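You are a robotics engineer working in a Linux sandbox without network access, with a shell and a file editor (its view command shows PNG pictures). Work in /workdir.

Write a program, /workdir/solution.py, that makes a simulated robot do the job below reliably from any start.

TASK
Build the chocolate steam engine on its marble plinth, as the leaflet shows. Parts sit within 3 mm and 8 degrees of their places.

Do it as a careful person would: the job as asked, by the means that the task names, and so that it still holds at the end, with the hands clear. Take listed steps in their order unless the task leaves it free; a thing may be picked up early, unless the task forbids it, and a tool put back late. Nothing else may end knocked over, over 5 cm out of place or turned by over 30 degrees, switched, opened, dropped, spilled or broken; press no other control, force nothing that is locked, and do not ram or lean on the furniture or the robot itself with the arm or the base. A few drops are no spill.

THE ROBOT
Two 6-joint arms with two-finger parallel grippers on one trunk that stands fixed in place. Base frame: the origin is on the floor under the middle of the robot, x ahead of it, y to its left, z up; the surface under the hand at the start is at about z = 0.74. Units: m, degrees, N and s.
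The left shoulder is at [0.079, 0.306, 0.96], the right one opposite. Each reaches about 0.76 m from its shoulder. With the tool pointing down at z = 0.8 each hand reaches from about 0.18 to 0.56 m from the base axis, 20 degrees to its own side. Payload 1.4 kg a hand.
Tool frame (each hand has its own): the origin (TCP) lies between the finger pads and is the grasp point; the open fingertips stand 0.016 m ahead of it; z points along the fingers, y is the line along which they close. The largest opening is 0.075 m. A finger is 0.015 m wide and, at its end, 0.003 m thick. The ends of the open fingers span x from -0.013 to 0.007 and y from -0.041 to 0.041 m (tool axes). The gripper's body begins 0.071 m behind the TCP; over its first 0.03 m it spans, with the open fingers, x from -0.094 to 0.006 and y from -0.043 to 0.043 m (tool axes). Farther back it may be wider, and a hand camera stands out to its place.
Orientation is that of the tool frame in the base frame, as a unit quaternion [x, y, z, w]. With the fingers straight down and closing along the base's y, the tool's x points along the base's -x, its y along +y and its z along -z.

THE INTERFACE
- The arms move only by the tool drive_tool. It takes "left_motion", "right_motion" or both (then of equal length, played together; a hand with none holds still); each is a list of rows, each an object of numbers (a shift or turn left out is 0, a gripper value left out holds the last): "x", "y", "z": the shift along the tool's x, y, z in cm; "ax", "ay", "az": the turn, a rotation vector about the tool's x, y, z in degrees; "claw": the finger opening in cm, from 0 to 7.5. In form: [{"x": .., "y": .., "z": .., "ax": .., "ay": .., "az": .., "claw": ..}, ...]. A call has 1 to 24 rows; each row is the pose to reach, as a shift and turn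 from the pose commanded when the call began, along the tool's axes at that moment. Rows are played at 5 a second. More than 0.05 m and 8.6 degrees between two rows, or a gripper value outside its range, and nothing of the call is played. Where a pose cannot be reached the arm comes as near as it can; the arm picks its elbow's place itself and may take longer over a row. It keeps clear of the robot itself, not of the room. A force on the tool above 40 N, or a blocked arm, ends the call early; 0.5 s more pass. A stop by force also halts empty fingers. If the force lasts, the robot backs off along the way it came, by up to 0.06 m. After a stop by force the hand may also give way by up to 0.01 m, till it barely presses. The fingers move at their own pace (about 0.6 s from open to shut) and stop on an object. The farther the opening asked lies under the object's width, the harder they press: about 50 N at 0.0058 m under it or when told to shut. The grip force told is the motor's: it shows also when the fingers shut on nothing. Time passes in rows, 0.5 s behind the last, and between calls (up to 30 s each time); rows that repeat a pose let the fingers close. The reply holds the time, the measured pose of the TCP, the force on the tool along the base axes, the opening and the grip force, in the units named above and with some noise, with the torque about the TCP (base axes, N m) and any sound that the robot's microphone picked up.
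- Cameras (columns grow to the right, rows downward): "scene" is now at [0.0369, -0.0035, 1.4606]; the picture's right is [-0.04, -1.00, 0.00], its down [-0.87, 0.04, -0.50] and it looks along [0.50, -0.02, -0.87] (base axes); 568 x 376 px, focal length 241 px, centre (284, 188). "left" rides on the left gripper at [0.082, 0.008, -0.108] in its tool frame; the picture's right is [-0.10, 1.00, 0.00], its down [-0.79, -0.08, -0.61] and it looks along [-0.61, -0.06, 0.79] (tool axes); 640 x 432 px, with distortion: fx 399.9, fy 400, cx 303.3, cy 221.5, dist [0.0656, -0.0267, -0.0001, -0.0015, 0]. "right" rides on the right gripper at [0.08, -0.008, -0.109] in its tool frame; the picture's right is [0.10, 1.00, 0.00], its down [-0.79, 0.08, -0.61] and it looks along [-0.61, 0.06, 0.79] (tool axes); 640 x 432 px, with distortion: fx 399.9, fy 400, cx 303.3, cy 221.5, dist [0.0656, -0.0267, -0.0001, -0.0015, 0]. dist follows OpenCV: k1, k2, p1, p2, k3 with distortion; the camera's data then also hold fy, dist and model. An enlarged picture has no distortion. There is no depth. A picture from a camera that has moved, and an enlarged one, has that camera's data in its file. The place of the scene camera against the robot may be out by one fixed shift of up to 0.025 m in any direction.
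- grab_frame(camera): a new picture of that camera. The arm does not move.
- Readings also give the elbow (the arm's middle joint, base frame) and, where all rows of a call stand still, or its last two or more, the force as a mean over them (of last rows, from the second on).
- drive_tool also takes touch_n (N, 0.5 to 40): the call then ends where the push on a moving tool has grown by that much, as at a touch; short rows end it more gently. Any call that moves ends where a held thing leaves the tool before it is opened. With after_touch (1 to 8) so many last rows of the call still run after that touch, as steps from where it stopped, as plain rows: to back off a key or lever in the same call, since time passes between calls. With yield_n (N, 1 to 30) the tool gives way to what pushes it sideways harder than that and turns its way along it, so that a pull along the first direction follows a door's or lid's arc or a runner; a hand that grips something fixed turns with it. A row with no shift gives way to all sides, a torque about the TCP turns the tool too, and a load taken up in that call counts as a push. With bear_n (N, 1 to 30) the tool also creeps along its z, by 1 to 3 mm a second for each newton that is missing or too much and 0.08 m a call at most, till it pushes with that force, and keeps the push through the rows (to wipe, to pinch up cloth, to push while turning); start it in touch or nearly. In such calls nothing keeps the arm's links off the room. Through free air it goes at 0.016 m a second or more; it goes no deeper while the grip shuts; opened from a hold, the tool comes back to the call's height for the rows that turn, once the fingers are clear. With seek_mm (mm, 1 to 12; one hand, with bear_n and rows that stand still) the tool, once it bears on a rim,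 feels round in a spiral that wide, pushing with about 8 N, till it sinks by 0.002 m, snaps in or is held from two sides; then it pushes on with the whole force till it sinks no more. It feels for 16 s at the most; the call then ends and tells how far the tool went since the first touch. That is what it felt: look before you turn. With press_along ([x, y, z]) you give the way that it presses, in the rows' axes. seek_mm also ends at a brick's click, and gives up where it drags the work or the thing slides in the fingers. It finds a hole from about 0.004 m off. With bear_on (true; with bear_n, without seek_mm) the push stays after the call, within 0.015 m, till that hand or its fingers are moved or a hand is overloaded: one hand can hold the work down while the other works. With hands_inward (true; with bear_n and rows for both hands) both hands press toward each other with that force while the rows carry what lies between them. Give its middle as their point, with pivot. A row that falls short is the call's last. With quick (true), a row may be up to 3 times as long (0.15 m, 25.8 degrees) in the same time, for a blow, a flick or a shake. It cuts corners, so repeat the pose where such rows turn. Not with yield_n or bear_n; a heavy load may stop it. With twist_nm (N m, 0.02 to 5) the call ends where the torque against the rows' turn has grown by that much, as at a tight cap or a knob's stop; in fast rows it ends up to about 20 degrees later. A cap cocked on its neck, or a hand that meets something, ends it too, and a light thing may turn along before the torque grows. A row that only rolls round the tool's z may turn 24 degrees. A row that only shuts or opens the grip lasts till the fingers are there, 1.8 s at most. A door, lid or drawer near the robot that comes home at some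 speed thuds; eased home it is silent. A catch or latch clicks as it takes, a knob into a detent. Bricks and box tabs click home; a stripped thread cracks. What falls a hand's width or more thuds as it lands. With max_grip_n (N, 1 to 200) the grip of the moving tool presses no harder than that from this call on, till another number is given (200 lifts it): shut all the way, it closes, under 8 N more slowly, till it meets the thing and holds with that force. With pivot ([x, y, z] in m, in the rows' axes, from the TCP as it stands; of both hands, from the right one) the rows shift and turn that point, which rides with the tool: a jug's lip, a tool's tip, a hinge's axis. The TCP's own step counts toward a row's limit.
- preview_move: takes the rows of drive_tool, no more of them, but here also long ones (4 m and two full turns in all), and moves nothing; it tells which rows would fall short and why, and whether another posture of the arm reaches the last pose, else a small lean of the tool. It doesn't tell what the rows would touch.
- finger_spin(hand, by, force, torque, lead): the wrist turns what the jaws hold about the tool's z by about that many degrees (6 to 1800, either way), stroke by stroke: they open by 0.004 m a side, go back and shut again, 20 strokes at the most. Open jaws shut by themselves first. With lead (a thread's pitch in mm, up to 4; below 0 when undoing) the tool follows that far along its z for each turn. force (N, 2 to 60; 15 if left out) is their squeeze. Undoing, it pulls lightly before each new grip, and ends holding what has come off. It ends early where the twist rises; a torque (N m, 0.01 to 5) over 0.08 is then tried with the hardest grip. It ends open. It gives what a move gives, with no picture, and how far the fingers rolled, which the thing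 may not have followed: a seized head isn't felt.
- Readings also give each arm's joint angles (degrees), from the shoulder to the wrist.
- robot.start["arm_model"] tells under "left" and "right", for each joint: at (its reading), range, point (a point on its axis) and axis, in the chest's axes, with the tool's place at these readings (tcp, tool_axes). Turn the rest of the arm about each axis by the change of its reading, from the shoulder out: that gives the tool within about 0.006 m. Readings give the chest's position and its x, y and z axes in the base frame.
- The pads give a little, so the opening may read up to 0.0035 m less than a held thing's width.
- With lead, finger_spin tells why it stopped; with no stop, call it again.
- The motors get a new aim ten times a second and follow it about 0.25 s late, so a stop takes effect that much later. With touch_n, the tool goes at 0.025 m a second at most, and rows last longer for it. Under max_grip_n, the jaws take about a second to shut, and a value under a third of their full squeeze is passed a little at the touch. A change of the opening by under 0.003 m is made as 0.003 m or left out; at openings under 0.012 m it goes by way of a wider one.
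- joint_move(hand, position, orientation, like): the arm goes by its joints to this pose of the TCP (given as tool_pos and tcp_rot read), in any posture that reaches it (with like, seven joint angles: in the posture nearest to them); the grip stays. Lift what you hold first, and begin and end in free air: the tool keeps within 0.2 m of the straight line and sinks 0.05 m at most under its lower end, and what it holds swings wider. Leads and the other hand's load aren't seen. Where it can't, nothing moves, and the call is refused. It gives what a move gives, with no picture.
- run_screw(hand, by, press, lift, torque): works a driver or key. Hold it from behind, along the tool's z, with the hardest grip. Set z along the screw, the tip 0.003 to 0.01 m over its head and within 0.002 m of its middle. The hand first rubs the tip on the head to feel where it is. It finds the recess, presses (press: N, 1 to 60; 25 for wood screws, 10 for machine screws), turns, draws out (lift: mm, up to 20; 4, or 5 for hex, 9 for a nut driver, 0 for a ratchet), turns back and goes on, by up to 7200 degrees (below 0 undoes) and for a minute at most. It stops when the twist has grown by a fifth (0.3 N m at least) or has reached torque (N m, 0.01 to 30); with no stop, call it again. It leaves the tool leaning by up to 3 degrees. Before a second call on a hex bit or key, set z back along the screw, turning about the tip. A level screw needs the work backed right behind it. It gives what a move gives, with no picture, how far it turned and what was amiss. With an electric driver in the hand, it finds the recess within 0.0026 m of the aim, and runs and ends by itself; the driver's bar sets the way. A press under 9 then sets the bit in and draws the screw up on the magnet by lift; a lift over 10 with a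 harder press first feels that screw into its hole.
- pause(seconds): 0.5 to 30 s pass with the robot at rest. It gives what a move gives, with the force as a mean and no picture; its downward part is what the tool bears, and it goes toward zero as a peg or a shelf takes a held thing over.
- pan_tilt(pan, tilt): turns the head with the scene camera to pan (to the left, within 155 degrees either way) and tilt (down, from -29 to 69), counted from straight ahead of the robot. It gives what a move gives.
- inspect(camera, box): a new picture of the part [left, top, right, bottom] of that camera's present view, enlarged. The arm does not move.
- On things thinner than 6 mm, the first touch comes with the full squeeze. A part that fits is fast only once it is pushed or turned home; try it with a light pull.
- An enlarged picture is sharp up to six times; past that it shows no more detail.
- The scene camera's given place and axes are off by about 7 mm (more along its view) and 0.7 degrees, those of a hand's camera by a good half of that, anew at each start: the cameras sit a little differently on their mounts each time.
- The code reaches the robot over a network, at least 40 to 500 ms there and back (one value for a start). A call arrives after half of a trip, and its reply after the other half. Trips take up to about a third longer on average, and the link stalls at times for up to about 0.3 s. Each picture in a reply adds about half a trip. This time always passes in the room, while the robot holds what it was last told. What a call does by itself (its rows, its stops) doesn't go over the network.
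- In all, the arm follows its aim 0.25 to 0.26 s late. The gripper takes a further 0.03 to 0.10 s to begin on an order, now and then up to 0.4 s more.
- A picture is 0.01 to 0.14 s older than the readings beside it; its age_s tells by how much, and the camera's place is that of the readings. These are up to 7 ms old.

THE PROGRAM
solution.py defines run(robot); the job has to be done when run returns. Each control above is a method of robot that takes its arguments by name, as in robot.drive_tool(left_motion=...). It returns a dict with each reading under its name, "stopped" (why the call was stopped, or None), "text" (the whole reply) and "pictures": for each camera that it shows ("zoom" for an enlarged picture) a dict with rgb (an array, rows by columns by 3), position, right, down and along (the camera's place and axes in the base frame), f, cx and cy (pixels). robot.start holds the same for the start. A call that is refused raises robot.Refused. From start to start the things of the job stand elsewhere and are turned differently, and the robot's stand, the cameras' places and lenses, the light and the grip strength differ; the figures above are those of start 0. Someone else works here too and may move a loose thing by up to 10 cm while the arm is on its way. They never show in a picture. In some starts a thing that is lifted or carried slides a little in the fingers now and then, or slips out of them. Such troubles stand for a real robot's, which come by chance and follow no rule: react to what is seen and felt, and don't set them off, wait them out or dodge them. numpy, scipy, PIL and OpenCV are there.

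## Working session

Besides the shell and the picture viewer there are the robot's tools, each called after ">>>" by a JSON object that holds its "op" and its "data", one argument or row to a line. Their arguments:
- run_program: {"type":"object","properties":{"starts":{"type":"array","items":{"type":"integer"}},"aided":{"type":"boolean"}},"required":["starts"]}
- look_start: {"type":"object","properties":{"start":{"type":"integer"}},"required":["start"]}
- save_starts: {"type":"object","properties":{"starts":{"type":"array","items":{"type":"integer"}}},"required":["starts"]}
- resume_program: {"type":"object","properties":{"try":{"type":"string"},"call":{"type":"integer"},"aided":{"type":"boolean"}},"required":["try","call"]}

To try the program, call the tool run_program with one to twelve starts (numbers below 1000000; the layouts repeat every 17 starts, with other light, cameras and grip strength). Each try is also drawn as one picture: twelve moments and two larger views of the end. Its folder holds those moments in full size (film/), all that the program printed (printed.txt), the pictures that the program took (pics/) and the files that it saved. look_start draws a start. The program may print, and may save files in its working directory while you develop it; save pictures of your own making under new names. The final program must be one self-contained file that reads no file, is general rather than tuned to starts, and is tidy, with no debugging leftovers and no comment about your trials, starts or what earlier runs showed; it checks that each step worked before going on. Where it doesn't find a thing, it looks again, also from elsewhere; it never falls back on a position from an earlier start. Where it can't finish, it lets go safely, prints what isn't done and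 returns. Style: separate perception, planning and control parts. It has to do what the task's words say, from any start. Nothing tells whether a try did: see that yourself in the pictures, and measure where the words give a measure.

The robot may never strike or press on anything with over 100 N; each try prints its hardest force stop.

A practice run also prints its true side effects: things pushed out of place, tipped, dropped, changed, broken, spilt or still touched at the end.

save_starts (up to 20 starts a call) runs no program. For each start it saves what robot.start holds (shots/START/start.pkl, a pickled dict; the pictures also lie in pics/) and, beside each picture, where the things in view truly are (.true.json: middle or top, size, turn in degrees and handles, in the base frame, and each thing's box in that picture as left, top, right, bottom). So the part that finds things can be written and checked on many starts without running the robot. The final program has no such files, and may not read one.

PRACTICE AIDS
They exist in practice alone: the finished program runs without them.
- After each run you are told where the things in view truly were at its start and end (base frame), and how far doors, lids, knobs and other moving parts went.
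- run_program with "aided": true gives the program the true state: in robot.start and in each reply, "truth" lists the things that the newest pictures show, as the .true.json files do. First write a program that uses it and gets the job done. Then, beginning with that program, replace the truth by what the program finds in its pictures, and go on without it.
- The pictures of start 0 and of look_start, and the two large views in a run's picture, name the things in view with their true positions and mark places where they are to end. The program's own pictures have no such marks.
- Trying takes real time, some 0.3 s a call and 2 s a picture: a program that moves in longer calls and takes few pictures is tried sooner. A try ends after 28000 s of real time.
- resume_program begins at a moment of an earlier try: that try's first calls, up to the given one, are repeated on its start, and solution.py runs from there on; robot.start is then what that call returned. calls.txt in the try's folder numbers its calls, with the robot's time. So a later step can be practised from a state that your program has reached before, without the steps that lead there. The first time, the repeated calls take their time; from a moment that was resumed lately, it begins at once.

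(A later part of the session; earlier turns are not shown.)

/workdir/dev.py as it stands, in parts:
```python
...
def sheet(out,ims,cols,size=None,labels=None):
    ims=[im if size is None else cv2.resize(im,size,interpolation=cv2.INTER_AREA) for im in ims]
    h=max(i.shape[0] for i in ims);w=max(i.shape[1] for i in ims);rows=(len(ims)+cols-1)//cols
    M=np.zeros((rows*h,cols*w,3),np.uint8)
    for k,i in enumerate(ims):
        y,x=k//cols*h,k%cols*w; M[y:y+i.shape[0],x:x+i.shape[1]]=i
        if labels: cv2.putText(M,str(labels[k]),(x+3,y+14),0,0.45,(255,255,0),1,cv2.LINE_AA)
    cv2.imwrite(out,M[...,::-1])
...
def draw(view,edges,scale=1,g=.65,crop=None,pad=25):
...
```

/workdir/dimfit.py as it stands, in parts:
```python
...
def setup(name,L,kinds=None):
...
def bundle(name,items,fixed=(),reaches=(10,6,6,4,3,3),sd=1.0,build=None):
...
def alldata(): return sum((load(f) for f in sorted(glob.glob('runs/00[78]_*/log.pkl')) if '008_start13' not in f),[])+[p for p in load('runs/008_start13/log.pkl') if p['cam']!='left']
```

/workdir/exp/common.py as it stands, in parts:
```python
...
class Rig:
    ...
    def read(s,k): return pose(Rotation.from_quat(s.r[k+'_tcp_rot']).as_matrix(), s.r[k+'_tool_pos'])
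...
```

```bash
cd /workdir && cat src/30_solids.py src/50_fitting.py
```

```text
# ======================================================================================
# Solid models: unions of convex pieces
# ======================================================================================

TABLE, WHITE, DARK, MILK, RED, CREAM, GOLD, YELLOW, GREY, UNKNOWN = range(10)


class Piece:
    """A convex solid through a stack of rings of equally many corners (given in mm)."""

    def __init__(self, rings, material):
        rings = np.asarray(rings, float) * MM
        levels, n = rings.shape[:2]
        self.material = material
        self.corners = rings.reshape(-1, 3)
        self.centre = (self.corners.min(0) + self.corners.max(0)) / 2
        self.radius = np.linalg.norm(self.corners - self.centre, axis=1).max()
        after = np.roll(rings, -1, 1)
        sides = np.cross(after[1:] - rings[:-1], rings[1:] - after[:-1]).reshape(-1, 3)
        caps = np.cross(rings[[0, -1]], after[[0, -1]]).sum(1)
        anchors = np.vstack([rings[:-1].reshape(-1, 3), rings[[0, -1], 0]])
        normals = unit(np.vstack([sides, caps]))
        self.normals = normals * np.sign(np.sum(normals * (anchors - self.corners.mean(0)), 1))[:, None]
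        self.offsets = (self.corners @ self.normals.T).max(0)
        corner = np.arange(levels * n).reshape(levels, n)
        face = np.vstack([np.full(n, len(sides)), corner[:-1], np.full(n, len(sides) + 1)])
        around = np.stack([corner, np.roll(corner, -1, 1), face[:-1], face[1:]], -1)
        along = np.stack([corner[:-1], corner[1:], corner[:-1], np.roll(corner[:-1], 1, 1)], -1)
        edges = np.vstack([around.reshape(-1, 4), along.reshape(-1, 4)])
        self.edge_ends, self.edge_normals = self.corners[edges[:, :2]], self.normals[edges[:, 2:]]


def rectangle(x, y, z, inset=0.0):
    (x0, x1), (y0, y1) = [(a + inset, b - inset) for a, b in (x, y)]
    return [(x0, y0, z), (x1, y0, z), (x1, y1, z), (x0, y1, z)]


def span(middle, size):
    return middle - size / 2, middle + size / 2


def block(x, y, z, material, bevel=0.0):
    """A box over three ranges, its top edges bevelled."""
    rings = [rectangle(x, y, z[0]), rectangle(x, y, z[1] - bevel)]
    return Piece(rings + [rectangle(x, y, z[1], bevel)] * (bevel > 0), material)


def along_axis(points, axis):
    """Points given as (u, v, height), with the height laid along axis 0, 1 or 2."""
    return np.roll(points, axis + 1, -1)


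def prism(outline, ends, axis, material):
    return Piece(along_axis([[(u, v, h) for u, v in outline] for h in ends], axis), material)


def turned(profile, material, at=(0, 0, 0), axis=2, n=24):
    """A solid of revolution through (height, radius) pairs."""
    angle = np.arange(n) * 2 * np.pi / n
    rings = [np.stack([r * np.cos(angle), r * np.sin(angle), np.full(n, h)], 1) for h, r in profile]
    return Piece(along_axis(rings, axis) + np.array(at), material)


class Shape:
    """A rigid union of convex pieces."""

    def __init__(self, pieces):
        self.pieces = pieces
        self.corners = np.vstack([p.corners for p in pieces])
        self.low, self.high = self.corners.min(0), self.corners.max(0)
        self.centre = (self.low + self.high) / 2
        self.radius = np.linalg.norm(self.corners - self.centre, axis=1).max()
        self.centres, self.radii = np.array([p.centre for p in pieces]), np.array([p.radius for p in pieces])
        self.edge_ends = np.vstack([p.edge_ends for p in pieces])
        self.edge_normals = np.vstack([p.edge_normals for p in pieces])
        self.edge_sharp = np.sum(self.edge_normals[:, 0] * self.edge_normals[:, 1], 1) < np.cos(50 * DEG)

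    def cast(self, origin, rays, hits, owner):
        """Enter into hits where these unit rays (in the shape's frame) meet the shape first."""
        towards = self.centres - origin
        reach = np.sqrt(np.maximum(np.sum(towards ** 2, 1) - self.radii ** 2, 0))
        near = towards @ rays.T >= np.where(reach > 0, reach, -np.inf)[:, None]
        for piece, wanted in zip(self.pieces, near):
            index = np.flatnonzero(wanted)
            gap = piece.offsets - piece.normals @ origin
            front = gap < 0
            if not len(index) or not front.any():
                continue
            nearness = (piece.normals / np.where(np.abs(gap) < 1e-9, 1e-9, gap)[:, None]) @ rays[index].T
            entry = nearness[front].min(0)
            met = (entry > nearness[~front].max(0)) & (entry > hits.nearness[index])
            index = index[met]
            hits.nearness[index], hits.material[index], hits.owner[index] = entry[met], piece.material, owner
            hits.normal[index] = piece.normals[front][nearness[front][:, met].argmin(0)]


class Hits:
    """What a bundle of rays meets: one over the distance, material, index of the body and surface normal."""

    def __init__(self, origin, rays, bodies):
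        n = len(rays)
        self.nearness, self.normal = np.zeros(n), np.zeros((n, 3))
        self.material, self.owner = np.full(n, UNKNOWN), np.full(n, -1)
        for index, body in enumerate(bodies):
            R = body.pose[:3, :3]
            body.shape.cast((origin - body.pose[:3, 3]) @ R, rays @ R, self, index)


# ======================================================================================
# Perception: fitting poses to the edges in pictures
# ======================================================================================

def spread_of(shift_sd, turn_sd):
    """Covariance of a pose step from its standard deviations (one or three for each)."""
    return np.diag(np.concatenate([np.broadcast_to(shift_sd, 3), np.broadcast_to(turn_sd, 3)]) ** 2)


@dataclass(eq=False)
class Body:
    """A pose with its covariance (in its own axes) and, unless it is a camera, a shape."""
    pose: np.ndarray
    shape: Shape = None
    spread: np.ndarray = None


class View:
    """A picture without distortion, taken by a camera body."""

    def __init__(self, picture, camera):
        self.rgb = picture["rgb"]
        self.smooth = cv2.GaussianBlur(self.rgb.astype(np.float32), (0, 0), 0.7)
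        self.f, self.middle = picture["f"], np.array([picture["cx"], picture["cy"]]) - 0.5
        self.size = np.array(self.rgb.shape[1::-1])
        self.camera = camera

    def pixels(self, local):
        return local[..., :2] / np.maximum(local[..., 2:], 1e-6) * self.f + self.middle

    def project(self, points):
        return self.pixels(apply(inv(self.camera.pose), points))

    def rays(self, pixels):
        return unit(np.concatenate([(pixels - self.middle) / self.f, np.ones_like(pixels[..., :1])], -1)) \
            @ self.camera.pose[:3, :3].T

    def holds(self, pixels, margin=0.0):
        return np.all((pixels >= margin) & (pixels <= self.size - 1 - margin), -1)

    def cast(self, pixels, bodies):
        return Hits(self.camera.pose[:3, 3], self.rays(pixels), bodies)

    def colours(self, pixels):
        return cv2.remap(self.smooth, pixels.astype(np.float32), None, cv2.INTER_LINEAR,
                         borderMode=cv2.BORDER_REPLICATE)


class Edges:
    """Points on the edges of one body that a view should show, with the picture's edges found near them."""

    def __init__(self, view, body, bodies, reach, most=400):
        self.view, self.body = view, body
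        self._sample(bodies, most)
        if len(self.points):
            self._search(int(np.ceil(reach)))

    def _sample(self, bodies, most):
        view, shape = self.view, self.body.shape
        to_camera = inv(view.camera.pose) @ self.body.pose
        eye = inv(to_camera)[:3, 3]
        facing = np.einsum("ekj,ej->ek", shape.edge_normals, eye - shape.edge_ends[:, 0]) > 0
        ends = apply(to_camera, shape.edge_ends)
        chosen = np.flatnonzero(((facing[:, 0] != facing[:, 1]) | (facing[:, 0] & shape.edge_sharp))
                                & (ends[..., 2].min(1) > 0.03))
        run = np.diff(view.pixels(ends[chosen]), axis=1)[:, 0]
        length = np.linalg.norm(run, axis=1)
        total = np.cumsum(length)
        marks = np.arange(1.5, length.sum(), 3.0)
        which = np.searchsorted(total, marks)
        share = ((total[which] - marks) / length[which])[:, None]
        local = ends[chosen[which], 0] * share + ends[chosen[which], 1] * (1 - share)
        keep = np.flatnonzero(view.holds(view.pixels(local), 4))
        keep = keep[::len(keep) // (3 * most) + 1]
        keep = keep[1 / np.maximum(view.cast(view.pixels(local[keep]), bodies).nearness, 1e-6)
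                    > np.linalg.norm(local[keep], axis=1) - 0.3 * MM]
        pixels, normals = view.pixels(local[keep]), unit(run[which[keep]]) @ np.array([[0, 1], [-1, 0]])
        beside = np.maximum(1.5, 0.4 * MM * view.f / local[keep, 2:])
        one, other = [view.cast(pixels + s * beside * normals, bodies) for s in (-1, 1)]
        own = bodies.index(self.body)
        depth = np.linalg.norm(local[keep], axis=1)
        covered = [(h.owner != own) & (h.nearness * (depth - 3 * MM) > 1) for h in (one, other)]
        differs = (one.material != other.material) | (np.sum(one.normal * other.normal, 1) < 0.7)
        good = differs & ((one.owner == own) | (other.owner == own)) & ~covered[0] & ~covered[1]
        keep = keep[good]
        self.edge, self.share = chosen[which[keep]], share[keep]
        self.points, self.pixels, self.normals = apply(inv(to_camera), local[keep]), pixels[good], normals[good]
        self.materials = np.stack([one.material[good], other.material[good]], 1)
        self.per_metre = view.f / local[keep, 2]

    def _search(self, reach):
        across = np.arange(-reach - 5, reach + 6)
        line = self.pixels[:, None] + across[:, None] * self.normals[:, None]
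        tangent = self.normals[:, None, ::-1] * (1, -1)
        profile = sum(self.view.colours(line + s * tangent) for s in (-1.2, 0, 1.2)) / 3
        slope = np.linalg.norm(profile[:, 2:] - profile[:, :-2], axis=-1)
        before, here, after = slope[:, 3:-5], slope[:, 4:-4], slope[:, 5:-3]
        peak = (here > before) & (here >= after) & self.view.holds(line[:, 5:-5], 2)
        self.offsets = across[5:-5] + 0.5 * (before - after) / np.minimum(before - 2 * here + after, -1e-6) * peak
        self.strength = peak * here ** 2 / (here ** 2 + 12 ** 2) * (here > 4) * self._plausible(profile)

    def _plausible(self, profile):
        return np.where(self.materials[:, :1] == self.materials[:, 1:], 0.4, 1.0)

    def match(self, width):
        """Camera-frame points, their distance in pixels to the best edge within about width, and its weight."""
        local = apply(inv(self.view.camera.pose) @ self.body.pose, self.points)
        miss = np.sum((self.view.pixels(local) - self.pixels) * self.normals, 1)[:, None] - self.offsets
        width = np.maximum(width, 0.25 * MM * self.per_metre)[:, None]
        weight = self.strength * np.exp(-0.5 * (miss / width) ** 2)
        best = weight.argmax(1)[:, None]
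        return local, np.take_along_axis(miss, best, 1)[:, 0], np.take_along_axis(weight, best, 1)[:, 0]

    def linearise(self, width):
        """Residuals, their weights, and their derivatives by a step of the camera and of the body."""
        local, miss, weight = self.match(width)
        pull = np.column_stack([self.normals, -np.sum(self.normals * local[:, :2], 1) / local[:, 2]])
        pull *= self.view.f / local[:, 2:]
        on_body = pull @ self.view.camera.pose[:3, :3].T @ self.body.pose[:3, :3]
        variance = 4 * (0.4 ** 2 + (0.15 * MM * self.per_metre) ** 2) + (width - 1) ** 2
        return (miss, weight / variance, -np.hstack([pull, np.cross(local, pull)]),
                np.hstack([on_body, np.cross(self.points, on_body)]))

    def support(self):
        """Summed weight of the edges between two materials that the picture confirms, and their number."""
        if not len(self.points):
            return 0.0, 0
        clear = self.materials[:, 0] != self.materials[:, 1]
        return float(np.minimum(2 * self.match(1.2)[2][clear], 1).sum()), int(clear.sum())


def fit(views, bodies, measured, free, reaches=(12, 5, 3)):
    """Move the free bodies and cameras, against their priors, till the measured bodies' edges lie on the views'."""
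    priors = [(b.pose.copy(), np.linalg.inv(b.spread)) for b in free]
    slots = {b: slice(6 * i, 6 * i + 6) for i, b in enumerate(free)}
    for reach in reaches:
        edges = [Edges(v, b, bodies, reach + 1) for v in views for b in measured]
        for width in np.geomspace(reach / 2, max(reach / 5, 1.0), 4):
            H, g = np.zeros((6 * len(free),) * 2), np.zeros(6 * len(free))
            for b, (mean, information) in zip(free, priors):
                H[slots[b], slots[b]] = information
                g[slots[b]] = information @ pose_step(inv(mean) @ b.pose)
            for e in edges:
                if len(e.points):
                    miss, weight, *blocks = e.linearise(width)
                    used = [(slots[b], J) for b, J in zip((e.view.camera, e.body), blocks) if b in slots]
                    for row, J in used:
                        g[row] += J.T @ (weight * miss)
                        for column, K in used:
                            H[row, column] += J.T @ (weight[:, None] * K)
            steps = np.linalg.solve(H, -g)
            for b in free:
                b.pose = b.pose @ step_pose(steps[slots[b]])
    covariance = np.linalg.inv(H)
    for b in free:
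        b.spread = covariance[slots[b], slots[b]]
    return edges
```

```bash
cd /workdir && cat models0.py dimfit.py dev.py && cat dims.json
```

```text
"""parametric models for dimension fitting (development only)"""
from lib import *
from types import SimpleNamespace as NS
P={}
P['plinth']=dict(L=250,W=110,h=20,sw=12,sl=80,sh=22.5,sp=30,s0=0,r0=-118,r1=116,ry=22.5,rw=7,rh=27,a0=-57,a1=-8,a2=56,gap=11,pt=6,py=16,ph=45,pr=51,p0=-33,p1=26,pw=16,pl=14,pz=63,pegr=4.5,pegz=69,b0=110,b1=120,by=30,bz0=27,bz1=47)
def plinth(d):
    o=[block(span(0,d.L),span(0,d.W),(0,d.h),WHITE)]
    o+=[block(span(d.s0+(i-3.5)*d.sp,d.sw),span(0,d.sl),(d.h,d.sh),MILK) for i in range(8)]
    o+=[block((d.r0,d.r1),span(s*d.ry,d.rw),(d.sh,d.rh),DARK) for s in(-1,1)]
    for a in (d.a0,d.a1,d.a2):
        for s in (-1,1):
            c=a+s*(d.gap+d.pt)/2
            o.append(prism([(d.h,c-d.pt/2),(d.ph,c-d.pt/2),(d.pr,c),(d.ph,c+d.pt/2),(d.h,c+d.pt/2)],(-d.py,d.py),1,DARK))
    for x in (d.p0,d.p1):
        o+=[block(span(x,d.pw),(-d.pl,d.pl),(d.h,d.pz),DARK),turned([(d.pz,d.pegr),(d.pegz,d.pegr)],CREAM,(x,0,0))]
    o.append(block((d.b0,d.b1),(-d.by,d.by),(d.bz0,d.bz1),RED))
    return Shape(o)
P['wheelset']=dict(R=17,y0=18.5,y1=25,ar=4.2,hr=4.5,hy=25.5)
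def wheelset(d):
    o=[turned([(-d.y0,d.ar),(d.y0,d.ar)],DARK,axis=1)]
    for s in(-1,1): o+=[turned([(s*d.y0,d.R),(s*d.y1,d.R)],RED,axis=1,n=36),turned([(s*d.y1,d.hr),(s*d.hy,d.hr)],GOLD,axis=1,n=12)]
    return Shape(o)
P['funnel']=dict(r0=8.5,z1=22,z2=32,r2=12.5,z3=37,r3=13)
def funnel(d): return Shape([turned([(0,d.r0),(d.z1,d.r0)],DARK),turned([(d.z1,d.r0),(d.z2,d.r2),(d.z3,d.r3)],DARK)])
P['steam']=dict(r0=11.5,z1=13,z2=17.5,r2=10,z3=20.7,r3=6.5,z4=22,r4=3)
def steam(d): return Shape([turned([(0,d.r0),(d.z1,d.r0),(d.z2,d.r2),(d.z3,d.r3),(d.z4,d.r4)],GOLD)])
P['sand']=dict(r0=9,z1=13,z2=17,r2=5)
def sand(d): return Shape([turned([(0,d.r0),(d.z1,d.r0),(d.z2,d.r2)],CREAM)])
P['lamp']=dict(r0=8,z1=16,z2=21,r2=4)
def lamp(d): return Shape([turned([(0,d.r0),(d.z1,d.r0),(d.z2,d.r2)],YELLOW)])
P['truffle']=dict(rb=8,z0=3,r0=10,z1=18,r1=10,z2=22.5,r2=7,z3=24,r3=3)
def truffle(d): return Shape([turned([(0,d.rb),(d.z0,d.r0),(d.z1,d.r1),(d.z2,d.r2),(d.z3,d.r3)],DARK)])
P['cab']=dict(lx=42,ly=48,t=4,h=56,w0=30,w1=47,wx=26,wy=29)
def cab(d):
    o=[]
    for s in(-1,1):
        xs=sorted((s*d.lx/2,s*(d.lx/2-d.t))); ys=sorted((s*d.ly/2,s*(d.ly/2-d.t)))
        for z in ((0,d.w0),(d.w1,d.h)):
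            o+=[block(xs,span(0,d.ly),z,RED),block(span(0,d.lx),ys,z,RED)]
        for u in(-1,1):
            o+=[block(xs,sorted((u*d.wy/2,u*d.ly/2)),(d.w0,d.w1),RED),block(sorted((u*d.wx/2,u*d.lx/2)),ys,(d.w0,d.w1),RED)]
    return Shape(o)
P['bunker']=dict(lx=32,ly=53,t=3.5,h=24,fl=11,dt=2,dh=20)
def bunker(d):
    o=[block(span(0,d.lx-1),span(0,d.ly-1),(7,d.fl),MILK),block(span(0,d.lx-1),span(0,d.dt),(d.fl,d.dh),MILK)]
    for s in(-1,1):
        o+=[block(sorted((s*d.lx/2,s*(d.lx/2-d.t))),span(0,d.ly),(0,d.h),MILK),block(span(0,d.lx),sorted((s*d.ly/2,s*(d.ly/2-d.t))),(0,d.h),MILK)]
    return Shape(o)
P['roof']=dict(lx=48,ly=54,z0=7,z1=11,y2=14,z2=16.3,z3=18,px=32,py=38)
def roof(d):
    return Shape([prism([(-d.ly/2,d.z0),(d.ly/2,d.z0),(d.ly/2,d.z1),(d.y2,d.z2),(0,d.z3),(-d.y2,d.z2),(-d.ly/2,d.z1)],span(0,d.lx),0,CREAM),block(span(0,d.px),span(0,d.py),(0,d.z0),CREAM)])
P['boiler']=dict(R=20.5,zc=26,x0=-45,x1=46,c=1.5,dr=16,dx=-46,s0=-43,s1=43,sw=32,sh=12,g0=-17,g1=13,g2=41,gw=3,gr=21,p0=-31,p1=-2,p2=27,br=9,bz=48,pr=3.5,pz=55,pt=57,ptr=2.5)
def boiler(d):
    o=[turned([(d.x0,d.R-d.c),(d.x0+d.c,d.R),(d.x1-d.c,d.R),(d.x1,d.R-d.c)],MILK,(0,0,d.zc),0,36),turned([(d.dx,d.dr),(d.x0+1,d.dr)],DARK,(0,0,d.zc),0),block((d.s0,d.s1),span(0,d.sw),(0,d.sh),MILK)]
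    o+=[turned([(g-d.gw/2,d.gr),(g+d.gw/2,d.gr)],GOLD,(0,0,d.zc),0,36) for g in (d.g0,d.g1,d.g2)]
    for x in (d.p0,d.p1,d.p2): o+=[turned([(40,d.br),(d.bz,d.br)],MILK,(x,0,0)),turned([(d.bz,d.pr),(d.pz,d.pr),(d.pt,d.ptr)],CREAM,(x,0,0))]
    return Shape(o)
P['footplate']=dict(x0=-99,x1=101,W=54,h=9,b0=-101,bw=54,bz0=0,bz1=9,lx=-89,lr=3.5,lz=16,lt=18,ltr=2.5,a0=-66,a1=-42,c0=-24,c1=0,aw=22,ph=14,bev=1.5,k0=24,k1=34,ky0=8,ky1=19,d0=34,d1=57,dw=38,e0=70,e1=94,ew=44,h0=-33,h1=26,hr=5)
def footplate(d):
    o=[block((d.x0,d.x1),span(0,d.W),(0,d.h),DARK),block((d.b0,d.x0),span(0,d.bw),(d.bz0,d.bz1),RED),turned([(d.h,d.lr),(d.lz,d.lr),(d.lt,d.ltr)],CREAM,(d.lx,0,0))]
    for x,y in (((d.a0,d.a1),span(0,d.aw)),((d.c0,d.c1),span(0,d.aw)),((d.k0,d.k1),(d.ky0,d.ky1)),((d.d0,d.d1),span(0,d.dw)),((d.e0,d.e1),span(0,d.ew))):
        o.append(block(x,y,(d.h,d.ph),CREAM,d.bev))
    return Shape(o)
NAMES={'plinth':'plinth','wheelset':'wheelset','funnel':'funnel','steam':'steam','sand':'sand','lamp':'lamp','truffle':'truffle','cab':'chocolate cab','bunker':'bunker','roof':'roof','boiler':'boiler','footplate':'footplate'}
import json,os
if os.path.exists('/workdir/dims.json'):
    for k,v in json.load(open('/workdir/dims.json')).items(): P[k].update({a:b for a,b in v.items() if a in P[k]})
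def make(n,**kw): return globals()[n](NS(**{**P[n],**kw}))
P['finger']=dict(xa=6,xt=-6,x1=-21,x2=-39,x3=-60,t0=2,t1=5,t2=11,t3=19,t4=27,i0=0,i1=0,i2=0.5,i3=1.5,i4=2.5,ta=16)
P['finger'].update(json.load(open('/workdir/dims.json')).get('finger',{}) if os.path.exists('/workdir/dims.json') else {})
def finger(d):
    gap=getattr(d,'gap',75); o=[]
    lv=[(d.ta,d.xt,d.i0,d.t0),(0,d.x1,d.i1,d.t1),(-20,d.x2,d.i2,d.t2),(-35,d.x3,d.i3,d.t3),(-46,-94,d.i4,d.t4),(-62,-94,3.5,28)]
    for s in(-1,1):
        R=[rectangle((x,d.xa),sorted((s*(gap/2+i),s*(gap/2+t))),z) for z,x,i,t in lv]
        o+=[Piece(R[k:k+2],GREY) for k in range(5)]
    o.append(block((-95,6),span(0,max(92,gap+56)),(-85,-60),GREY))
    return Shape(o)
CAM_NOM={'left':([0.080,0.0078,-0.1085],[-0.098,0.995,0],[-0.609,-0.0595,0.791]),'right':([0.080,-0.0078,-0.1095],[0.098,0.995,0],[-0.609,0.0595,0.791])}
def mount(k):
    p,r,a=CAM_NOM[k]; a=unit(a); d=unit(np.cross(a,r)); return pose(np.stack([np.cross(d,a),d,a],1),p)
from dev import *
import models0 as m0, json
def coarse(view,body,bodies,R,turns=(0,)):
    s=max(1,R//30); im=cv2.resize(view.smooth,None,fx=1/s,fy=1/s,interpolation=cv2.INTER_AREA)
    gx,gy=cv2.Sobel(im,-1,1,0)/4,cv2.Sobel(im,-1,0,1)/4; r=R//s
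    resp=[]
    for a in np.arange(8)*np.pi/8:
        g=np.linalg.norm(gx*np.cos(a)+gy*np.sin(a),axis=-1); h=np.linalg.norm(-gx*np.sin(a)+gy*np.cos(a),axis=-1); g=np.maximum(g-h,0)
        resp.append(np.pad(cv2.GaussianBlur((g/(g+15)).astype(np.float32),(0,0),1.2),r+2))
    T0=body.pose.copy(); best=(-1,)
    c=apply(T0,body.shape.centre); ray=unit(c-view.camera.pose[:3,3])
    for t in turns:
        body.pose=shift(c)@pose(rot(ray*t*DEG))@shift(-c)@T0
        e=Edges(view,body,[body],1,200); k=e.materials[:,0]!=e.materials[:,1]
        b=np.round(np.arctan2(e.normals[:,1],e.normals[:,0])/np.pi*8).astype(int)%8; px=np.round(e.pixels/s).astype(int)
        S=sum(resp[bb][y+2:y+2*r+3,x+2:x+2*r+3] for bb,(x,y) in zip(b[k],px[k]))/k.sum()
        y,x=np.unravel_index(S.argmax(),S.shape)
        if S.max()>best[0]: best=(S.max(),np.array([x-r,y-r])*s,body.pose)
    u=view.project(c); Rr=turn_between(ray,view.rays(u+best[1])); e=view.camera.pose[:3,3]
    body.pose=shift(e)@pose(Rr)@shift(-e)@best[2]
def setup(name,L,kinds=None):
    shape=m0.make(name); items=[]; fing=m0.make('finger')
    for p in L:
        if not isinstance(p['tag'],tuple) or p['tag'][0] not in (kinds or ('zoom',)) or m0.NAMES[name] not in p['tag'][1]['name']: continue
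        t=p['tag'][1]; R=rot(Z*t['yaw']*DEG)
        if name!='wheelset' and t['tilt']>15: continue
        p=undist(p); cam=Body(ortho3(cam_of(p))); v=View(p,cam); v.id=p['id']; v.p=p
        b=Body(pose(R,np.array(t['centre'])-R@shape.centre),shape)
        bodies=[b]+([Body(cam.pose@inv(m0.mount(p['cam'])),fing)] if p['cam']!='scene' else [])
        try: coarse(v,b,bodies,int(v.f*(.13 if p['cam']!='scene' else .05)),(-6,-3,0,3,6) if shape.radius>.025 else (0,))
        except Exception as ex: print('skip',p['id'],ex); continue
        b.spread=spread_of(.01,4*DEG); b.s0=b.spread; fit([v],bodies,[b],[b],(16,10,6,3)); b.prior=b.pose.copy()
        items.append((v,b,bodies))
    return items
def bundle(name,items,fixed=(),reaches=(10,6,6,4,3,3),sd=1.0,build=None):
    keys=[k for k in m0.P[name] if k not in fixed]; p0=np.array([m0.P[name][k] for k in keys],float)
    build=build or (lambda it,**kw:m0.make(name,**kw))
    for reach in reaches:
        H=np.eye(len(keys))/sd**2; g=H@(np.array([m0.P[name][k] for k in keys])-p0); back=[]; cache={}
        for it in items:
            v,b,bodies=it; key=getattr(v,'gap',0)
            if key not in cache:
                s=build(it); cache[key]=s,np.stack([(build(it,**{k:m0.P[name][k]+.01}).edge_ends-s.edge_ends)/.01 for k in keys],-1)
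            b.shape,D=cache[key]
            b.spread=b.s0; fit([v],bodies,[b],[b],(reach,))
            e=Edges(v,b,bodies,reach+1)
            if len(e.points)<10: continue
            miss,w,_,J=e.linearise(max(1,reach/3)); dp=D[e.edge,0]*e.share[...,None]+D[e.edge,1]*(1-e.share[...,None]); K=np.einsum('ni,nik->nk',J[:,:3],dp)
            A=J.T@(w[:,None]*J)+np.linalg.inv(b.s0); B=J.T@(w[:,None]*K); a=J.T@(w*miss)
            H+=K.T@(w[:,None]*K)-B.T@np.linalg.solve(A,B); g+=K.T@(w*miss)-B.T@np.linalg.solve(A,a)
        st=np.linalg.solve(H,-g)
        for k,s in zip(keys,st): m0.P[name][k]=float(m0.P[name][k]+s)
    sdv=np.sqrt(np.diag(np.linalg.inv(H)))
    print(name,len(items),' '.join(f'{k}={m0.P[name][k]:.2f}'+('?' if s>.3 else '') for k,s in zip(keys,sdv)))
    out=[]
    for it in items:
        v,b,bodies=it; b.shape=build(it); b.spread=b.s0; e=fit([v],bodies,[b],[b],(3,)); s=e[0].support(); v.q=s[0]/max(s[1],1); v.e=e
    print('   quality',np.round([it[0].q for it in items],2))
def save(name):
    d=json.load(open('dims.json')) if os.path.exists('dims.json') else {}; d[name]=m0.P[name]; json.dump(d,open('dims.json','w'))
def alldata(): return sum((load(f) for f in sorted(glob.glob('runs/00[78]_*/log.pkl')) if '008_start13' not in f),[])+[p for p in load('runs/008_start13/log.pkl') if p['cam']!='left']
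from lib import *
import pickle,glob,os,time
np.set_printoptions(precision=2,suppress=True,linewidth=200)
def load(path):
    L=pickle.load(open(path,'rb'))
    for i,p in enumerate(L): p['rgb']=cv2.imdecode(p.pop('jpg'),1); p['id']=(path.split('/')[-2],i)
    return L
def sheet(out,ims,cols,size=None,labels=None):
    ims=[im if size is None else cv2.resize(im,size,interpolation=cv2.INTER_AREA) for im in ims]
    h=max(i.shape[0] for i in ims);w=max(i.shape[1] for i in ims);rows=(len(ims)+cols-1)//cols
    M=np.zeros((rows*h,cols*w,3),np.uint8)
    for k,i in enumerate(ims):
        y,x=k//cols*h,k%cols*w; M[y:y+i.shape[0],x:x+i.shape[1]]=i
        if labels: cv2.putText(M,str(labels[k]),(x+3,y+14),0,0.45,(255,255,0),1,cv2.LINE_AA)
    cv2.imwrite(out,M[...,::-1])
def bright(im,g=0.7): return (255*(im/255.)**g).astype(np.uint8)
def cam_of(p): return pose(np.stack([p['right'],p['down'],p['along']],1),p['position'])
def undist(p):
    if 'dist' not in p: return p
    K=np.array([[p['f'],0,p['cx']-.5],[0,p['fy'],p['cy']-.5],[0,0,1]]); K2=K.copy(); K2[1,1]=p['f']
    q=dict(p); q['rgb']=cv2.undistort(p['rgb'],K,np.array(p['dist']),None,K2); del q['dist']; return q
def ortho3(T):
    T=T.copy(); u,s,v=np.linalg.svd(T[:3,:3]); T[:3,:3]=u@v; return T
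def draw(view,edges,scale=1,g=.65,crop=None,pad=25):
    im=cv2.resize(bright(view.rgb,g),None,fx=scale,fy=scale,interpolation=cv2.INTER_CUBIC); allp=[]
    for e in edges:
        if e.view is not view or not len(e.points): continue
        loc,miss,w=e.match(1.2); px=(view.pixels(loc)+.5)*scale-.5; allp.append(px)
        for u,k in zip(px,w): cv2.circle(im,tuple(int(round(c*8)) for c in u),8,(0,255,0) if k>.2 else (255,0,255),-1,cv2.LINE_AA,3)
    if crop and allp:
        px=np.vstack(allp); c=(px.min(0)+px.max(0))/2; r=max((px.max(0)-px.min(0))/2/np.array(crop)*max(crop))+pad; s=max(crop)/2/r
        im=cv2.warpAffine(im,np.array([[s,0,crop[0]/2-s*c[0]],[0,s,crop[1]/2-s*c[1]]]),crop,flags=cv2.INTER_AREA)
    return im
{"plinth": {"L": 250, "W": 110, "h": 19.87464138816752, "sw": 11.952962949126068, "sl": 80.18148319403743, "sh": 22.548945473823316, "sp": 30.18130750577284, "s0": 0.23301884258888947, "r0": -118.15419779141887, "r1": 117.33221782999584, "ry": 22.63841822875097, "rw": 7.23947656675005, "rh": 26.843701231015157, "a0": -56.06742786063558, "a1": -7.95184891236278, "a2": 56.495183432289735, "gap": 10.557076985025116, "pt": 6.223912091331103, "py": 17.216188990346744, "ph": 45.09723525535303, "pr": 48.883320378805884, "p0": -32.046591240052614, "p1": 26.321464913286082, "pw": 15.701625080130288, "pl": 13.876701230641752, "pz": 62.80165481185553, "pegr": 4.201215195006123, "pegz": 69.87015631307219, "b0": 109.14365420688638, "b1": 118.36880252480778, "by": 29.513435225505503, "bz0": 28.290556945055314, "bz1": 42.29406654421113}, "footplate": {"x0": -101.01058360668164, "x1": 101, "W": 54, "h": 8.790126939578053, "b0": -101, "bw": 53.81822864970689, "bz0": 0, "bz1": 8.808214557047583, "lx": -89.61353814620071, "lr": 3.372214559887546, "lz": 16.04144962842062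, "lt": 16.517330921840035, "ltr": 3.63773670084122, "a0": -67.77634833305127, "a1": -40.70302604900323, "c0": -20.643687674046365, "c1": 1.9646994753910765, "aw": 22.208721494203427, "ph": 15.224029518134031, "bev": 1.676138014542873, "k0": 26.15390848290045, "k1": 35.813853614419486, "ky0": 8.033382666510152, "ky1": 19.83732348330963, "d0": 36.778841451539215, "d1": 59.358554942323714, "dw": 39.51254464951219, "e0": 71.01553617263316, "e1": 95.27205363231505, "ew": 45.38285592198343, "h0": -33, "h1": 26, "hr": 5}, "boiler": {"R": 20.899829784855605, "zc": 25.64138847064621, "x0": -45.973231282080796, "x1": 46, "c": 1.3965155563224911, "dr": 17.18197502228971, "dx": -46.64863560184325, "s0": -42.714718637600726, "s1": 41.20639081280403, "sw": 30.96113547970239, "sh": 11.492619619802733, "g0": -17.73036804206005, "g1": 12.335352150009761, "g2": 41.3918193323507, "gw": 3.101559699949909, "gr": 21.47443156098557, "p0": -32.26379424646946, "p1": -2.1659577166459907, "p2": 26.938386019762397, "br": 9.50487188497412, "bz": 47.5615915173074, "pr": 3.625078957603104, "pz": 55.1594529033099, "pt": 57, "ptr": 1.7783923110626492}}
```

```bash
cd /workdir && cat exp/common.py exp/e3.py build.py
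```

```text
import pickle, time
class Rig:
    """Minimal open-loop driver for data collection."""
    def __init__(s, robot):
        s.robot=robot; s.r=robot.start; s.cmd={k:s.read(k) for k in SIDES}; s.log=[]
    def read(s,k): return pose(Rotation.from_quat(s.r[k+'_tcp_rot']).as_matrix(), s.r[k+'_tool_pos'])
    def q(s,k): return inverse(k,s.read(k))[0]
    def jm(s,k,T):
        s.r=s.robot.joint_move(hand=k,position=T[:3,3].tolist(),orientation=Rotation.from_matrix(T[:3,:3]).as_quat().tolist()); s.cmd[k]=T.copy()
    def rows(s,k,Ts,claw=None,**kw):
        for i in range(0,len(Ts),24):
            rows=[]
            for T in Ts[i:i+24]:
                d=pose_step(inv(s.cmd[k])@T)
                row=dict(zip(['x','y','z','ax','ay','az'],np.r_[d[:3]*100,d[3:]/DEG].tolist()))
                if claw is not None: row['claw']=claw*100
                rows.append(row)
            s.r=s.robot.drive_tool(**{k+'_motion':rows},**kw); s.cmd[k]=Ts[i:i+24][-1].copy()
            if s.r['stopped'] or 'reach' in s.r['text']: print('!!',s.r['stopped'],[l for l in s.r['text'].split('\n') if 'reach' in l])
    def line(s,k,T,step=0.04,**kw):
        d,a=pose_gap(s.cmd[k],T); n=int(max(d/step,a/(7*DEG)))+1
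        s.rows(k,blend(s.cmd[k],T,np.arange(1,n+1)/n),**kw)
    def joints(s,k,T,**kw):
        q0=inverse(k,s.cmd[k])[0]; q1=inverse(k,T)[0]
        for n in range(1,200):
            Ts=forward(k,q0+(q1-q0)*np.linspace(0,1,n+1)[:,None]); d,a=pose_gap(Ts[:-1],Ts[1:])
            if d.max()<0.045 and a.max()<8*DEG: break
        s.rows(k,Ts[1:],**kw)
    def pic(s,cam,box=None,tag=None):
        r=s.robot.grab_frame(camera=cam) if box is None else s.robot.inspect(camera=cam,box=[float(b) for b in box])
        p=dict(r['pictures'][cam if box is None else 'zoom'])
        p['jpg']=cv2.imencode('.png',p['rgb'])[1]; rgb=p.pop('rgb')
        p.update(cam=cam,tag=tag,truth=r.get('truth'),read={k:v for k,v in s.r.items() if k not in('pictures','text','truth')},cmd={k:v.copy() for k,v in s.cmd.items()})
        s.log.append(p); return dict(p,rgb=rgb)
    def save(s,name='log.pkl'): pickle.dump(s.log,open(name,'wb'))
def cam_of(p): return pose(np.stack([p['right'],p['down'],p['along']],1),p['position'])
def tool_dir(az,tilt,roll):
    return rot(Z*az)@rot(Y*(np.pi/2-tilt))@rot(X*roll)@TOOL_AT_ZERO
CAM_NOM={'left':([0.080,0.0078,-0.1085],[-0.098,0.995,0],[-0.609,-0.0595,0.791]),'right':([0.080,-0.0078,-0.1095],[0.098,0.995,0],[-0.609,0.0595,0.791])}
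def mount(k):
    p,r,a=CAM_NOM[k]; a=unit(a); d=unit(np.cross(a,r)); return pose(np.stack([np.cross(d,a),d,a],1),p)
def park(g):
    for k,s in (('left',1),('right',-1)):
        g.joints(k,forward(k,np.array([s*80,-10,112,70,0,0])*DEG))
def survey(g):
    g.r=g.robot.pan_tilt(pan=0,tilt=56); g.r=g.robot.pause(seconds=0.5)
    p=g.pic('scene',tag='full'); C=cam_of(p); truth=list(p['truth'] or [])
    for x in (0.34,0.66):
        for y in (0.52,0.17,-0.17,-0.48):
            P=np.array([[x+a*.19,y+b*.21,z] for a in(-1,1) for b in(-1,1) for z in(.74,.79)]); c=apply(inv(C),P); u=c[:,:2]/c[:,2:]*p['f']+[p['cx'],p['cy']]
            b=np.r_[np.maximum(u.min(0),0),np.minimum(u.max(0),[568,376])]
            t=g.pic('scene',b,tag='tile'); truth+=t['truth'] or []
    out={}
    for t in truth: out[(t['name'],tuple(t['centre']))]=t
    return p,list(out.values())
def zoom_on(g,cam,p,P,rad,tag):
    c=apply(inv(cam_of(p)),P); u=c[:2]/c[2]*p['f']+[p['cx'],p['cy']]; r=rad/c[2]*p['f']; W,H=(568,376) if cam=='scene' else (640,432)
    r=min(max(r,H/12),H/2); u=np.clip(u,[r*W/H,r],[W-r*W/H,H-r])
    return g.pic(cam,[u[0]-r*W/H,u[1]-r,u[0]+r*W/H,u[1]+r],tag)
def views(k,P,dist,n,rng,zmin=0.85):
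    N=4000; M=mount(k); base=np.arctan2(*(P-ARM_BASE[k])[1::-1])
    Rs=rot(Z*(base+rng.uniform(-1.5,1.5,(N,1))))@rot(Y*(np.pi/2-rng.uniform(-.6,.6,(N,1))))@rot(X*rng.uniform(-3,3,(N,1)))@TOOL_AT_ZERO
    look=apply(M,unit([0.02,-0.22,1])*dist)
    T=pose(Rs,P-Rs@look); q,room=inverse(k,T); cam=(T@M)[:,:3,3]
    ok=(room>6*DEG)&(T[:,2,3]>zmin)&(cam[:,2]>zmin+.02)&(T[:,0,3]<0.62)&(T[:,0,3]>0.15)&(abs(q[:,4])<50*DEG)
    T,q,d=T[ok],q[ok],unit(cam[ok]-P)
    if not len(T): return []
    pick=[int(np.argmax(d[:,2]))]
    while len(pick)<n: pick.append(int(np.argmin((d@d[pick].T).max(1))))
    return [T[i] for i in sorted(pick,key=lambda i:q[i,5])]
def run(robot):
    g=Rig(robot); rng=np.random.default_rng(0)
    truth=list(robot.start['truth'])
    for k in SIDES: g.pic(k,tag='fingers')
    park(g); p,t2=survey(g); truth=list({(t['name'],tuple(t['centre'])):t for t in truth+t2}.values()); print(len(truth))
    for t in truth:
        if 'board' not in t['name']: zoom_on(g,'scene',p,np.array(t['centre']),max(t['size'])*.55+.035,('scene',t))
    for k in SIDES:
        s=1 if k=='left' else -1
        # gripper seen by the scene camera
        W=np.array([0.33,0.03*s,1.08]); C=cam_of(p); look=unit(W-C[:3,3])
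        zt=unit(np.cross(look,np.cross([0.6,-0.8*s,0.0],look)))
        for claw,rolls in ((.075,(-110,-90,-45,0,45,90,110)),(0,(-90,0,90))):
          for roll in rolls:
            xt=rot(zt*roll*DEG)@look; T=pose(np.stack([xt,np.cross(zt,xt),zt],1)); T[:3,3]=W+zt*.09+xt*.044
            if inverse(k,T)[1]<2*DEG: print('no',k,roll); continue
            g.joints(k,T,claw=claw); g.r=robot.pause(seconds=1)
            zoom_on(g,'scene',p,apply(T,[-.01,0,-.08]),0.125,('grip',k,roll,claw)); zoom_on(g,'scene',p,apply(T,[-.01,0,-.025]),0.055,('gripz',k,roll,claw))
        g.joints(k,pose(tool_dir(0,0.2,0),[0.3,0.3*s,0.95]))
        for claw in (0,.02,.05,.075):
            g.rows(k,[g.cmd[k]]*3,claw=claw); g.r=robot.pause(seconds=1); g.pic(k,tag=('claw',claw)); g.pic(k,[150,90,470,306],tag=('clawz',claw))
        for t in truth:
            P=np.array(t['centre']); r=np.linalg.norm((P-ARM_BASE[k])[:2])
            if r>0.5 or not any(n in t['name'] for n in ('boiler','footplate','sand','chocolate cab')): continue
            big=max(t['size'])>.15
            for T in views(k,P,0.26 if big else 0.23,6,rng):
                g.joints(k,T); g.r=robot.pause(seconds=0.5)
                f=g.pic(k,tag=('full',t))
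                zoom_on(g,k,f,P,max(t['size'])*(.3 if big else .55)+.024,('zoom',t))
        g.joints(k,shift([0,0,0.05])@g.cmd[k])
        g.joints(k,forward(k,np.array([80*s,-10,112,70,0,0])*DEG))
    g.save()
"""build.py [main.py] : concatenate src/*.py (+ an experiment) into solution.py; lib.py is always the plain library."""
import sys,glob
parts=''.join(open(f).read() for f in sorted(glob.glob('/workdir/src/*.py')))
open('/workdir/lib.py','w').write(parts)
extra=''.join('\n\n'+open(f).read() for f in sys.argv[1:])
open('/workdir/solution.py','w').write(parts+extra)
```

View /workdir/start0/pics/000_scene.png

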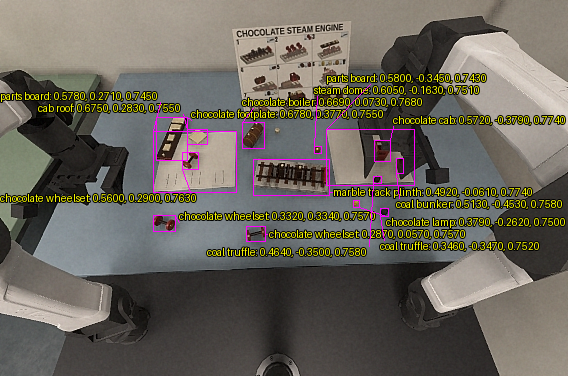

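```bash
cd /workdir && ls runs runs/007_start10 runs/007_start10/pics | head -80; ls tmp; ls pics; cat shots/0/pics/*scene*.true.json 2>/dev/null | head -c 5000; ls -R shots/0
```

```text
runs:
002_start1
003_start0
004_start0
006_start0
006_start5
007_start10
007_start11
007_start13
007_start15
008_start13
008_start2
008_start6

runs/007_start10:
calls.txt
film
film.png
log.pkl
pics
printed.txt
solution.py

runs/007_start10/pics:
000_left.json
000_left.png
000_right.json
000_right.png
000_scene.json
000_scene.png
001_left.json
001_left.png
002_right.json
002_right.png
008_scene.json
008_scene.png
009_zoom.json
009_zoom.png
010_zoom.json
010_zoom.png
011_zoom.json
011_zoom.png
012_zoom.json
012_zoom.png
013_zoom.json
013_zoom.png
014_zoom.json
014_zoom.png
015_zoom.json
015_zoom.png
016_zoom.json
016_zoom.png
017_zoom.json
017_zoom.png
018_zoom.json
018_zoom.png
019_zoom.json
019_zoom.png
021_zoom.json
021_zoom.png
022_zoom.json
022_zoom.png
023_zoom.json
023_zoom.png
024_zoom.json
024_zoom.png
025_zoom.json
025_zoom.png
026_zoom.json
026_zoom.png
027_zoom.json
027_zoom.png
028_zoom.json
028_zoom.png
029_zoom.json
029_zoom.png
030_zoom.json
030_zoom.png
032_zoom.json
032_zoom.png
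a.png
b.png
foot.py
t.py
{"time_s": 0.0, "things": [{"name": "marble track plinth", "centre": [0.492, -0.061, 0.774], "size": [0.25, 0.11, 0.069], "yaw": -99.0, "tilt": 0, "foot_top_z": [0.74, 0.809], "box": [253, 159, 329, 195]}, {"name": "chocolate wheelset", "centre": [0.56, 0.29, 0.763], "size": [0.034, 0.051, 0.034], "yaw": -113.0, "tilt": 0, "foot_top_z": [0.746, 0.78], "box": [182, 152, 198, 169]}, {"name": "chocolate wheelset", "centre": [0.287, 0.057, 0.757], "size": [0.034, 0.051, 0.034], "yaw": -167.0, "tilt": 0, "foot_top_z": [0.74, 0.774], "box": [246, 226, 265, 241]}, {"name": "chocolate wheelset", "centre": [0.332, 0.334, 0.757], "size": [0.034, 0.051, 0.034], "yaw": -22.0, "tilt": 76, "foot_top_z": [0.736, 0.778], "box": [153, 215, 175, 231]}, {"name": "chocolate footplate", "centre": [0.678, 0.377, 0.755], "size": [0.202, 0.054, 0.018], "yaw": -7.0, "tilt": 0, "foot_top_z": [0.746, 0.764], "box": [156, 117, 187, 160]}, {"name": "chocolate boiler", "centre": [0.669, 0.073, 0.768], "size": [0.092, 0.042, 0.057], "yaw": 153.0, "tilt": 0, "foot_top_z": [0.74, 0.797], "box": [242, 122, 264, 148]}, {"name": "steam dome", "centre": [0.605, -0.163, 0.751], "size": [0.023, 0.023, 0.022], "yaw": 129.0, "tilt": 0, "foot_top_z": [0.74, 0.762], "box": [314, 146, 321, 153]}, {"name": "chocolate lamp", "centre": [0.379, -0.262, 0.75], "size": [0.016, 0.016, 0.021], "yaw": 96.0, "tilt": 0, "foot_top_z": [0.74, 0.761], "box": [353, 200, 359, 207]}, {"name": "chocolate cab", "centre": [0.572, -0.379, 0.774], "size": [0.042, 0.048, 0.056], "yaw": 86.0, "tilt": 0, "foot_top_z": [0.746, 0.802], "box": [374, 140, 390, 161]}, {"name": "cab roof", "centre": [0.675, 0.283, 0.755], "size": [0.048, 0.054, 0.018], "yaw": 143.0, "tilt": 0, "foot_top_z": [0.746, 0.764], "box": [187,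 129, 207, 144]}, {"name": "coal bunker", "centre": [0.513, -0.453, 0.758], "size": [0.032, 0.053, 0.024], "yaw": -93.0, "tilt": 0, "foot_top_z": [0.746, 0.77], "box": [396, 158, 403, 173]}, {"name": "coal truffle", "centre": [0.346, -0.347, 0.752], "size": [0.02, 0.02, 0.024], "yaw": 6.0, "tilt": 0, "foot_top_z": [0.74, 0.764], "box": [380, 208, 388, 216]}, {"name": "coal truffle", "centre": [0.464, -0.35, 0.758], "size": [0.02, 0.02, 0.024], "yaw": -68.0, "tilt": 0, "foot_top_z": [0.746, 0.77], "box": [373, 176, 381, 183]}, {"name": "parts board", "centre": [0.578, 0.271, 0.745], "size": [0.27, 0.25, 0.01], "yaw": -88.0, "tilt": 0, "foot_top_z": [0.74, 0.749], "box": [153, 131, 236, 192]}, {"name": "parts board", "centre": [0.58, -0.345, 0.743], "size": [0.27, 0.25, 0.006], "yaw": -90.0, "tilt": 0, "foot_top_z": [0.74, 0.746], "box": [326, 129, 414, 185]}]}shots/0:
pics
start.pkl

shots/0/pics:
000_left.json
000_left.png
000_left.true.json
000_right.json
000_right.png
000_right.true.json
000_scene.json
000_scene.png
000_scene.true.json
```

```bash
cd /workdir && cat > tmp/t.py <<'EOF'
from dimfit import *
L=alldata()
import collections
print(collections.Counter((p['tag'][0],p['tag'][1]['name']) for p in L if isinstance(p['tag'],tuple) and isinstance(p['tag'][1],dict)))
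for name in ('wheelset','funnel','steam','sand','lamp','truffle','cab','bunker','roof'):
    t=time.time()
    it=setup(name,L)
    if not it: print(name,'none'); continue
    bundle(name,it)
    sheet(f'tmp/fit_{name}.png',[draw(v,v.e,1,crop=(300,240)) for v,b,_ in it][:20],5,labels=[f'{v.q:.2f}' for v,b,_ in it])
    print(time.time()-t)
EOF
python3 -c "exec(open('tmp/t.py').read())"
```

```text
Counter({('full', 'marble track plinth'): 42, ('full', 'chocolate wheelset'): 20, ('zoom', 'chocolate wheelset'): 20, ('scene', 'chocolate wheelset'): 18, ('full', 'chocolate cab'): 17, ('zoom', 'chocolate cab'): 17, ('full', 'chocolate funnel'): 15, ('zoom', 'chocolate funnel'): 15, ('scene', 'coal truffle'): 12, ('full', 'chocolate boiler'): 12, ('zoom', 'chocolate boiler'): 12, ('full', 'sand dome'): 12, ('zoom', 'sand dome'): 12, ('full', 'cab roof'): 10, ('zoom', 'cab roof'): 10, ('full', 'steam dome'): 10, ('zoom', 'steam dome'): 10, ('full', 'coal truffle'): 10, ('zoom', 'coal truffle'): 10, ('full', 'chocolate lamp'): 10, ('zoom', 'chocolate lamp'): 10, ('full', 'coal bunker'): 10, ('zoom', 'coal bunker'): 10, ('scene', 'marble track plinth'): 6, ('scene', 'chocolate footplate'): 6, ('scene', 'chocolate boiler'): 6, ('scene', 'chocolate funnel'): 6, ('scene', 'steam dome'): 6, ('scene', 'sand dome'): 6, ('scene', 'chocolate cab'): 6, ('scene', 'cab roof'): 6, ('scene', 'coal bunker'): 6, ('scene', 'chocolate lamp'): 6, ('full', 'chocolate footplate'): 6, ('zoom', 'chocolate footplate'): 6})
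wheelset 20 R=16.61 y0=18.57 y1=24.99 ar=4.21 hr=4.76 hy=25.93
   quality [0.92 0.98 0.94 0.98 0.95 0.97 0.93 0.92 0.98 0.99 0.95 0.97 0.91 0.93 0.93 0.88 0.95 0.95 0.95 0.93]
1.8545455932617188
funnel 10 r0=8.64 z1=21.76? z2=31.51? r2=12.59 z3=37.41? r3=13.02
   quality [1.   0.99 1.   0.99 0.99 0.99 0.97 1.   0.98 0.99]
0.6177709102630615
steam 10 r0=11.41 z1=12.64 z2=18.55? r2=9.15 z3=20.70? r3=6.50? z4=22.00? r4=3.00?
   quality [0.96 1.   1.   0.99 1.   0.99 1.   0.99 0.78 1.  ]
0.5348587036132812
sand 12 r0=9.00 z1=12.88 z2=17.00? r2=5.00?
   quality [0.91 0.86 0.96 0.95 0.94 0.93 0.38 0.96 0.92 0.94 0.48 0.94]
0.6312675476074219
lamp 10 r0=8.03 z1=15.92? z2=20.81? r2=4.04
   quality [1.   1.   1.   1.   0.99 1.   1.   0.99 1.   1.  ]
0.5747570991516113
truffle 10 rb=7.93? z0=3.01? r0=9.99 z1=17.87? r1=10.06 z2=23.22? r2=7.79 z3=24.00? r3=3.00?
   quality [0.98 0.99 0.94 0.97 1.   0.97 0.96 0.98 0.99 1.  ]
0.5940706729888916
cab 17 lx=42.32 ly=48.34? t=3.86 h=55.88? w0=29.66 w1=47.41? wx=24.83 wy=28.87
   quality [0.98 0.99 0.99 1.   1.   1.   0.98 0.98 0.8  0.92 0.98 0.99 1.   0.99 0.98 0.99 0.96]
2.2668235301971436
bunker 10 lx=32.16? ly=53.19? t=3.23 h=23.60 fl=10.77? dt=2.53 dh=19.88?
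   quality [0.98 1.   0.98 0.91 0.99 1.   0.93 0.99 1.   0.97]
0.9768197536468506
roof 10 lx=48.07? ly=53.99? z0=9.30? z1=10.20? y2=14.87? z2=15.67? z3=17.14? px=32.00? py=38.00?
   quality [1.   0.99 0.99 0.94 1.   1.   0.83 0.99 1.   1.  ]
0.8784396648406982
```

```bash
cd /workdir && python3 - <<'EOF'
import cv2,numpy as np
def cat(names,out,rows=1):
    ims=[cv2.imread(f'tmp/fit_{n}.png')[:240*rows] for n in names]
    cv2.imwrite(out,np.vstack(ims))
cat(['wheelset','funnel','steam','sand'],'tmp/a.png')
cat(['lamp','truffle','cab','bunker','roof'],'tmp/b.png')
EOF
```

```text
(no output)
```

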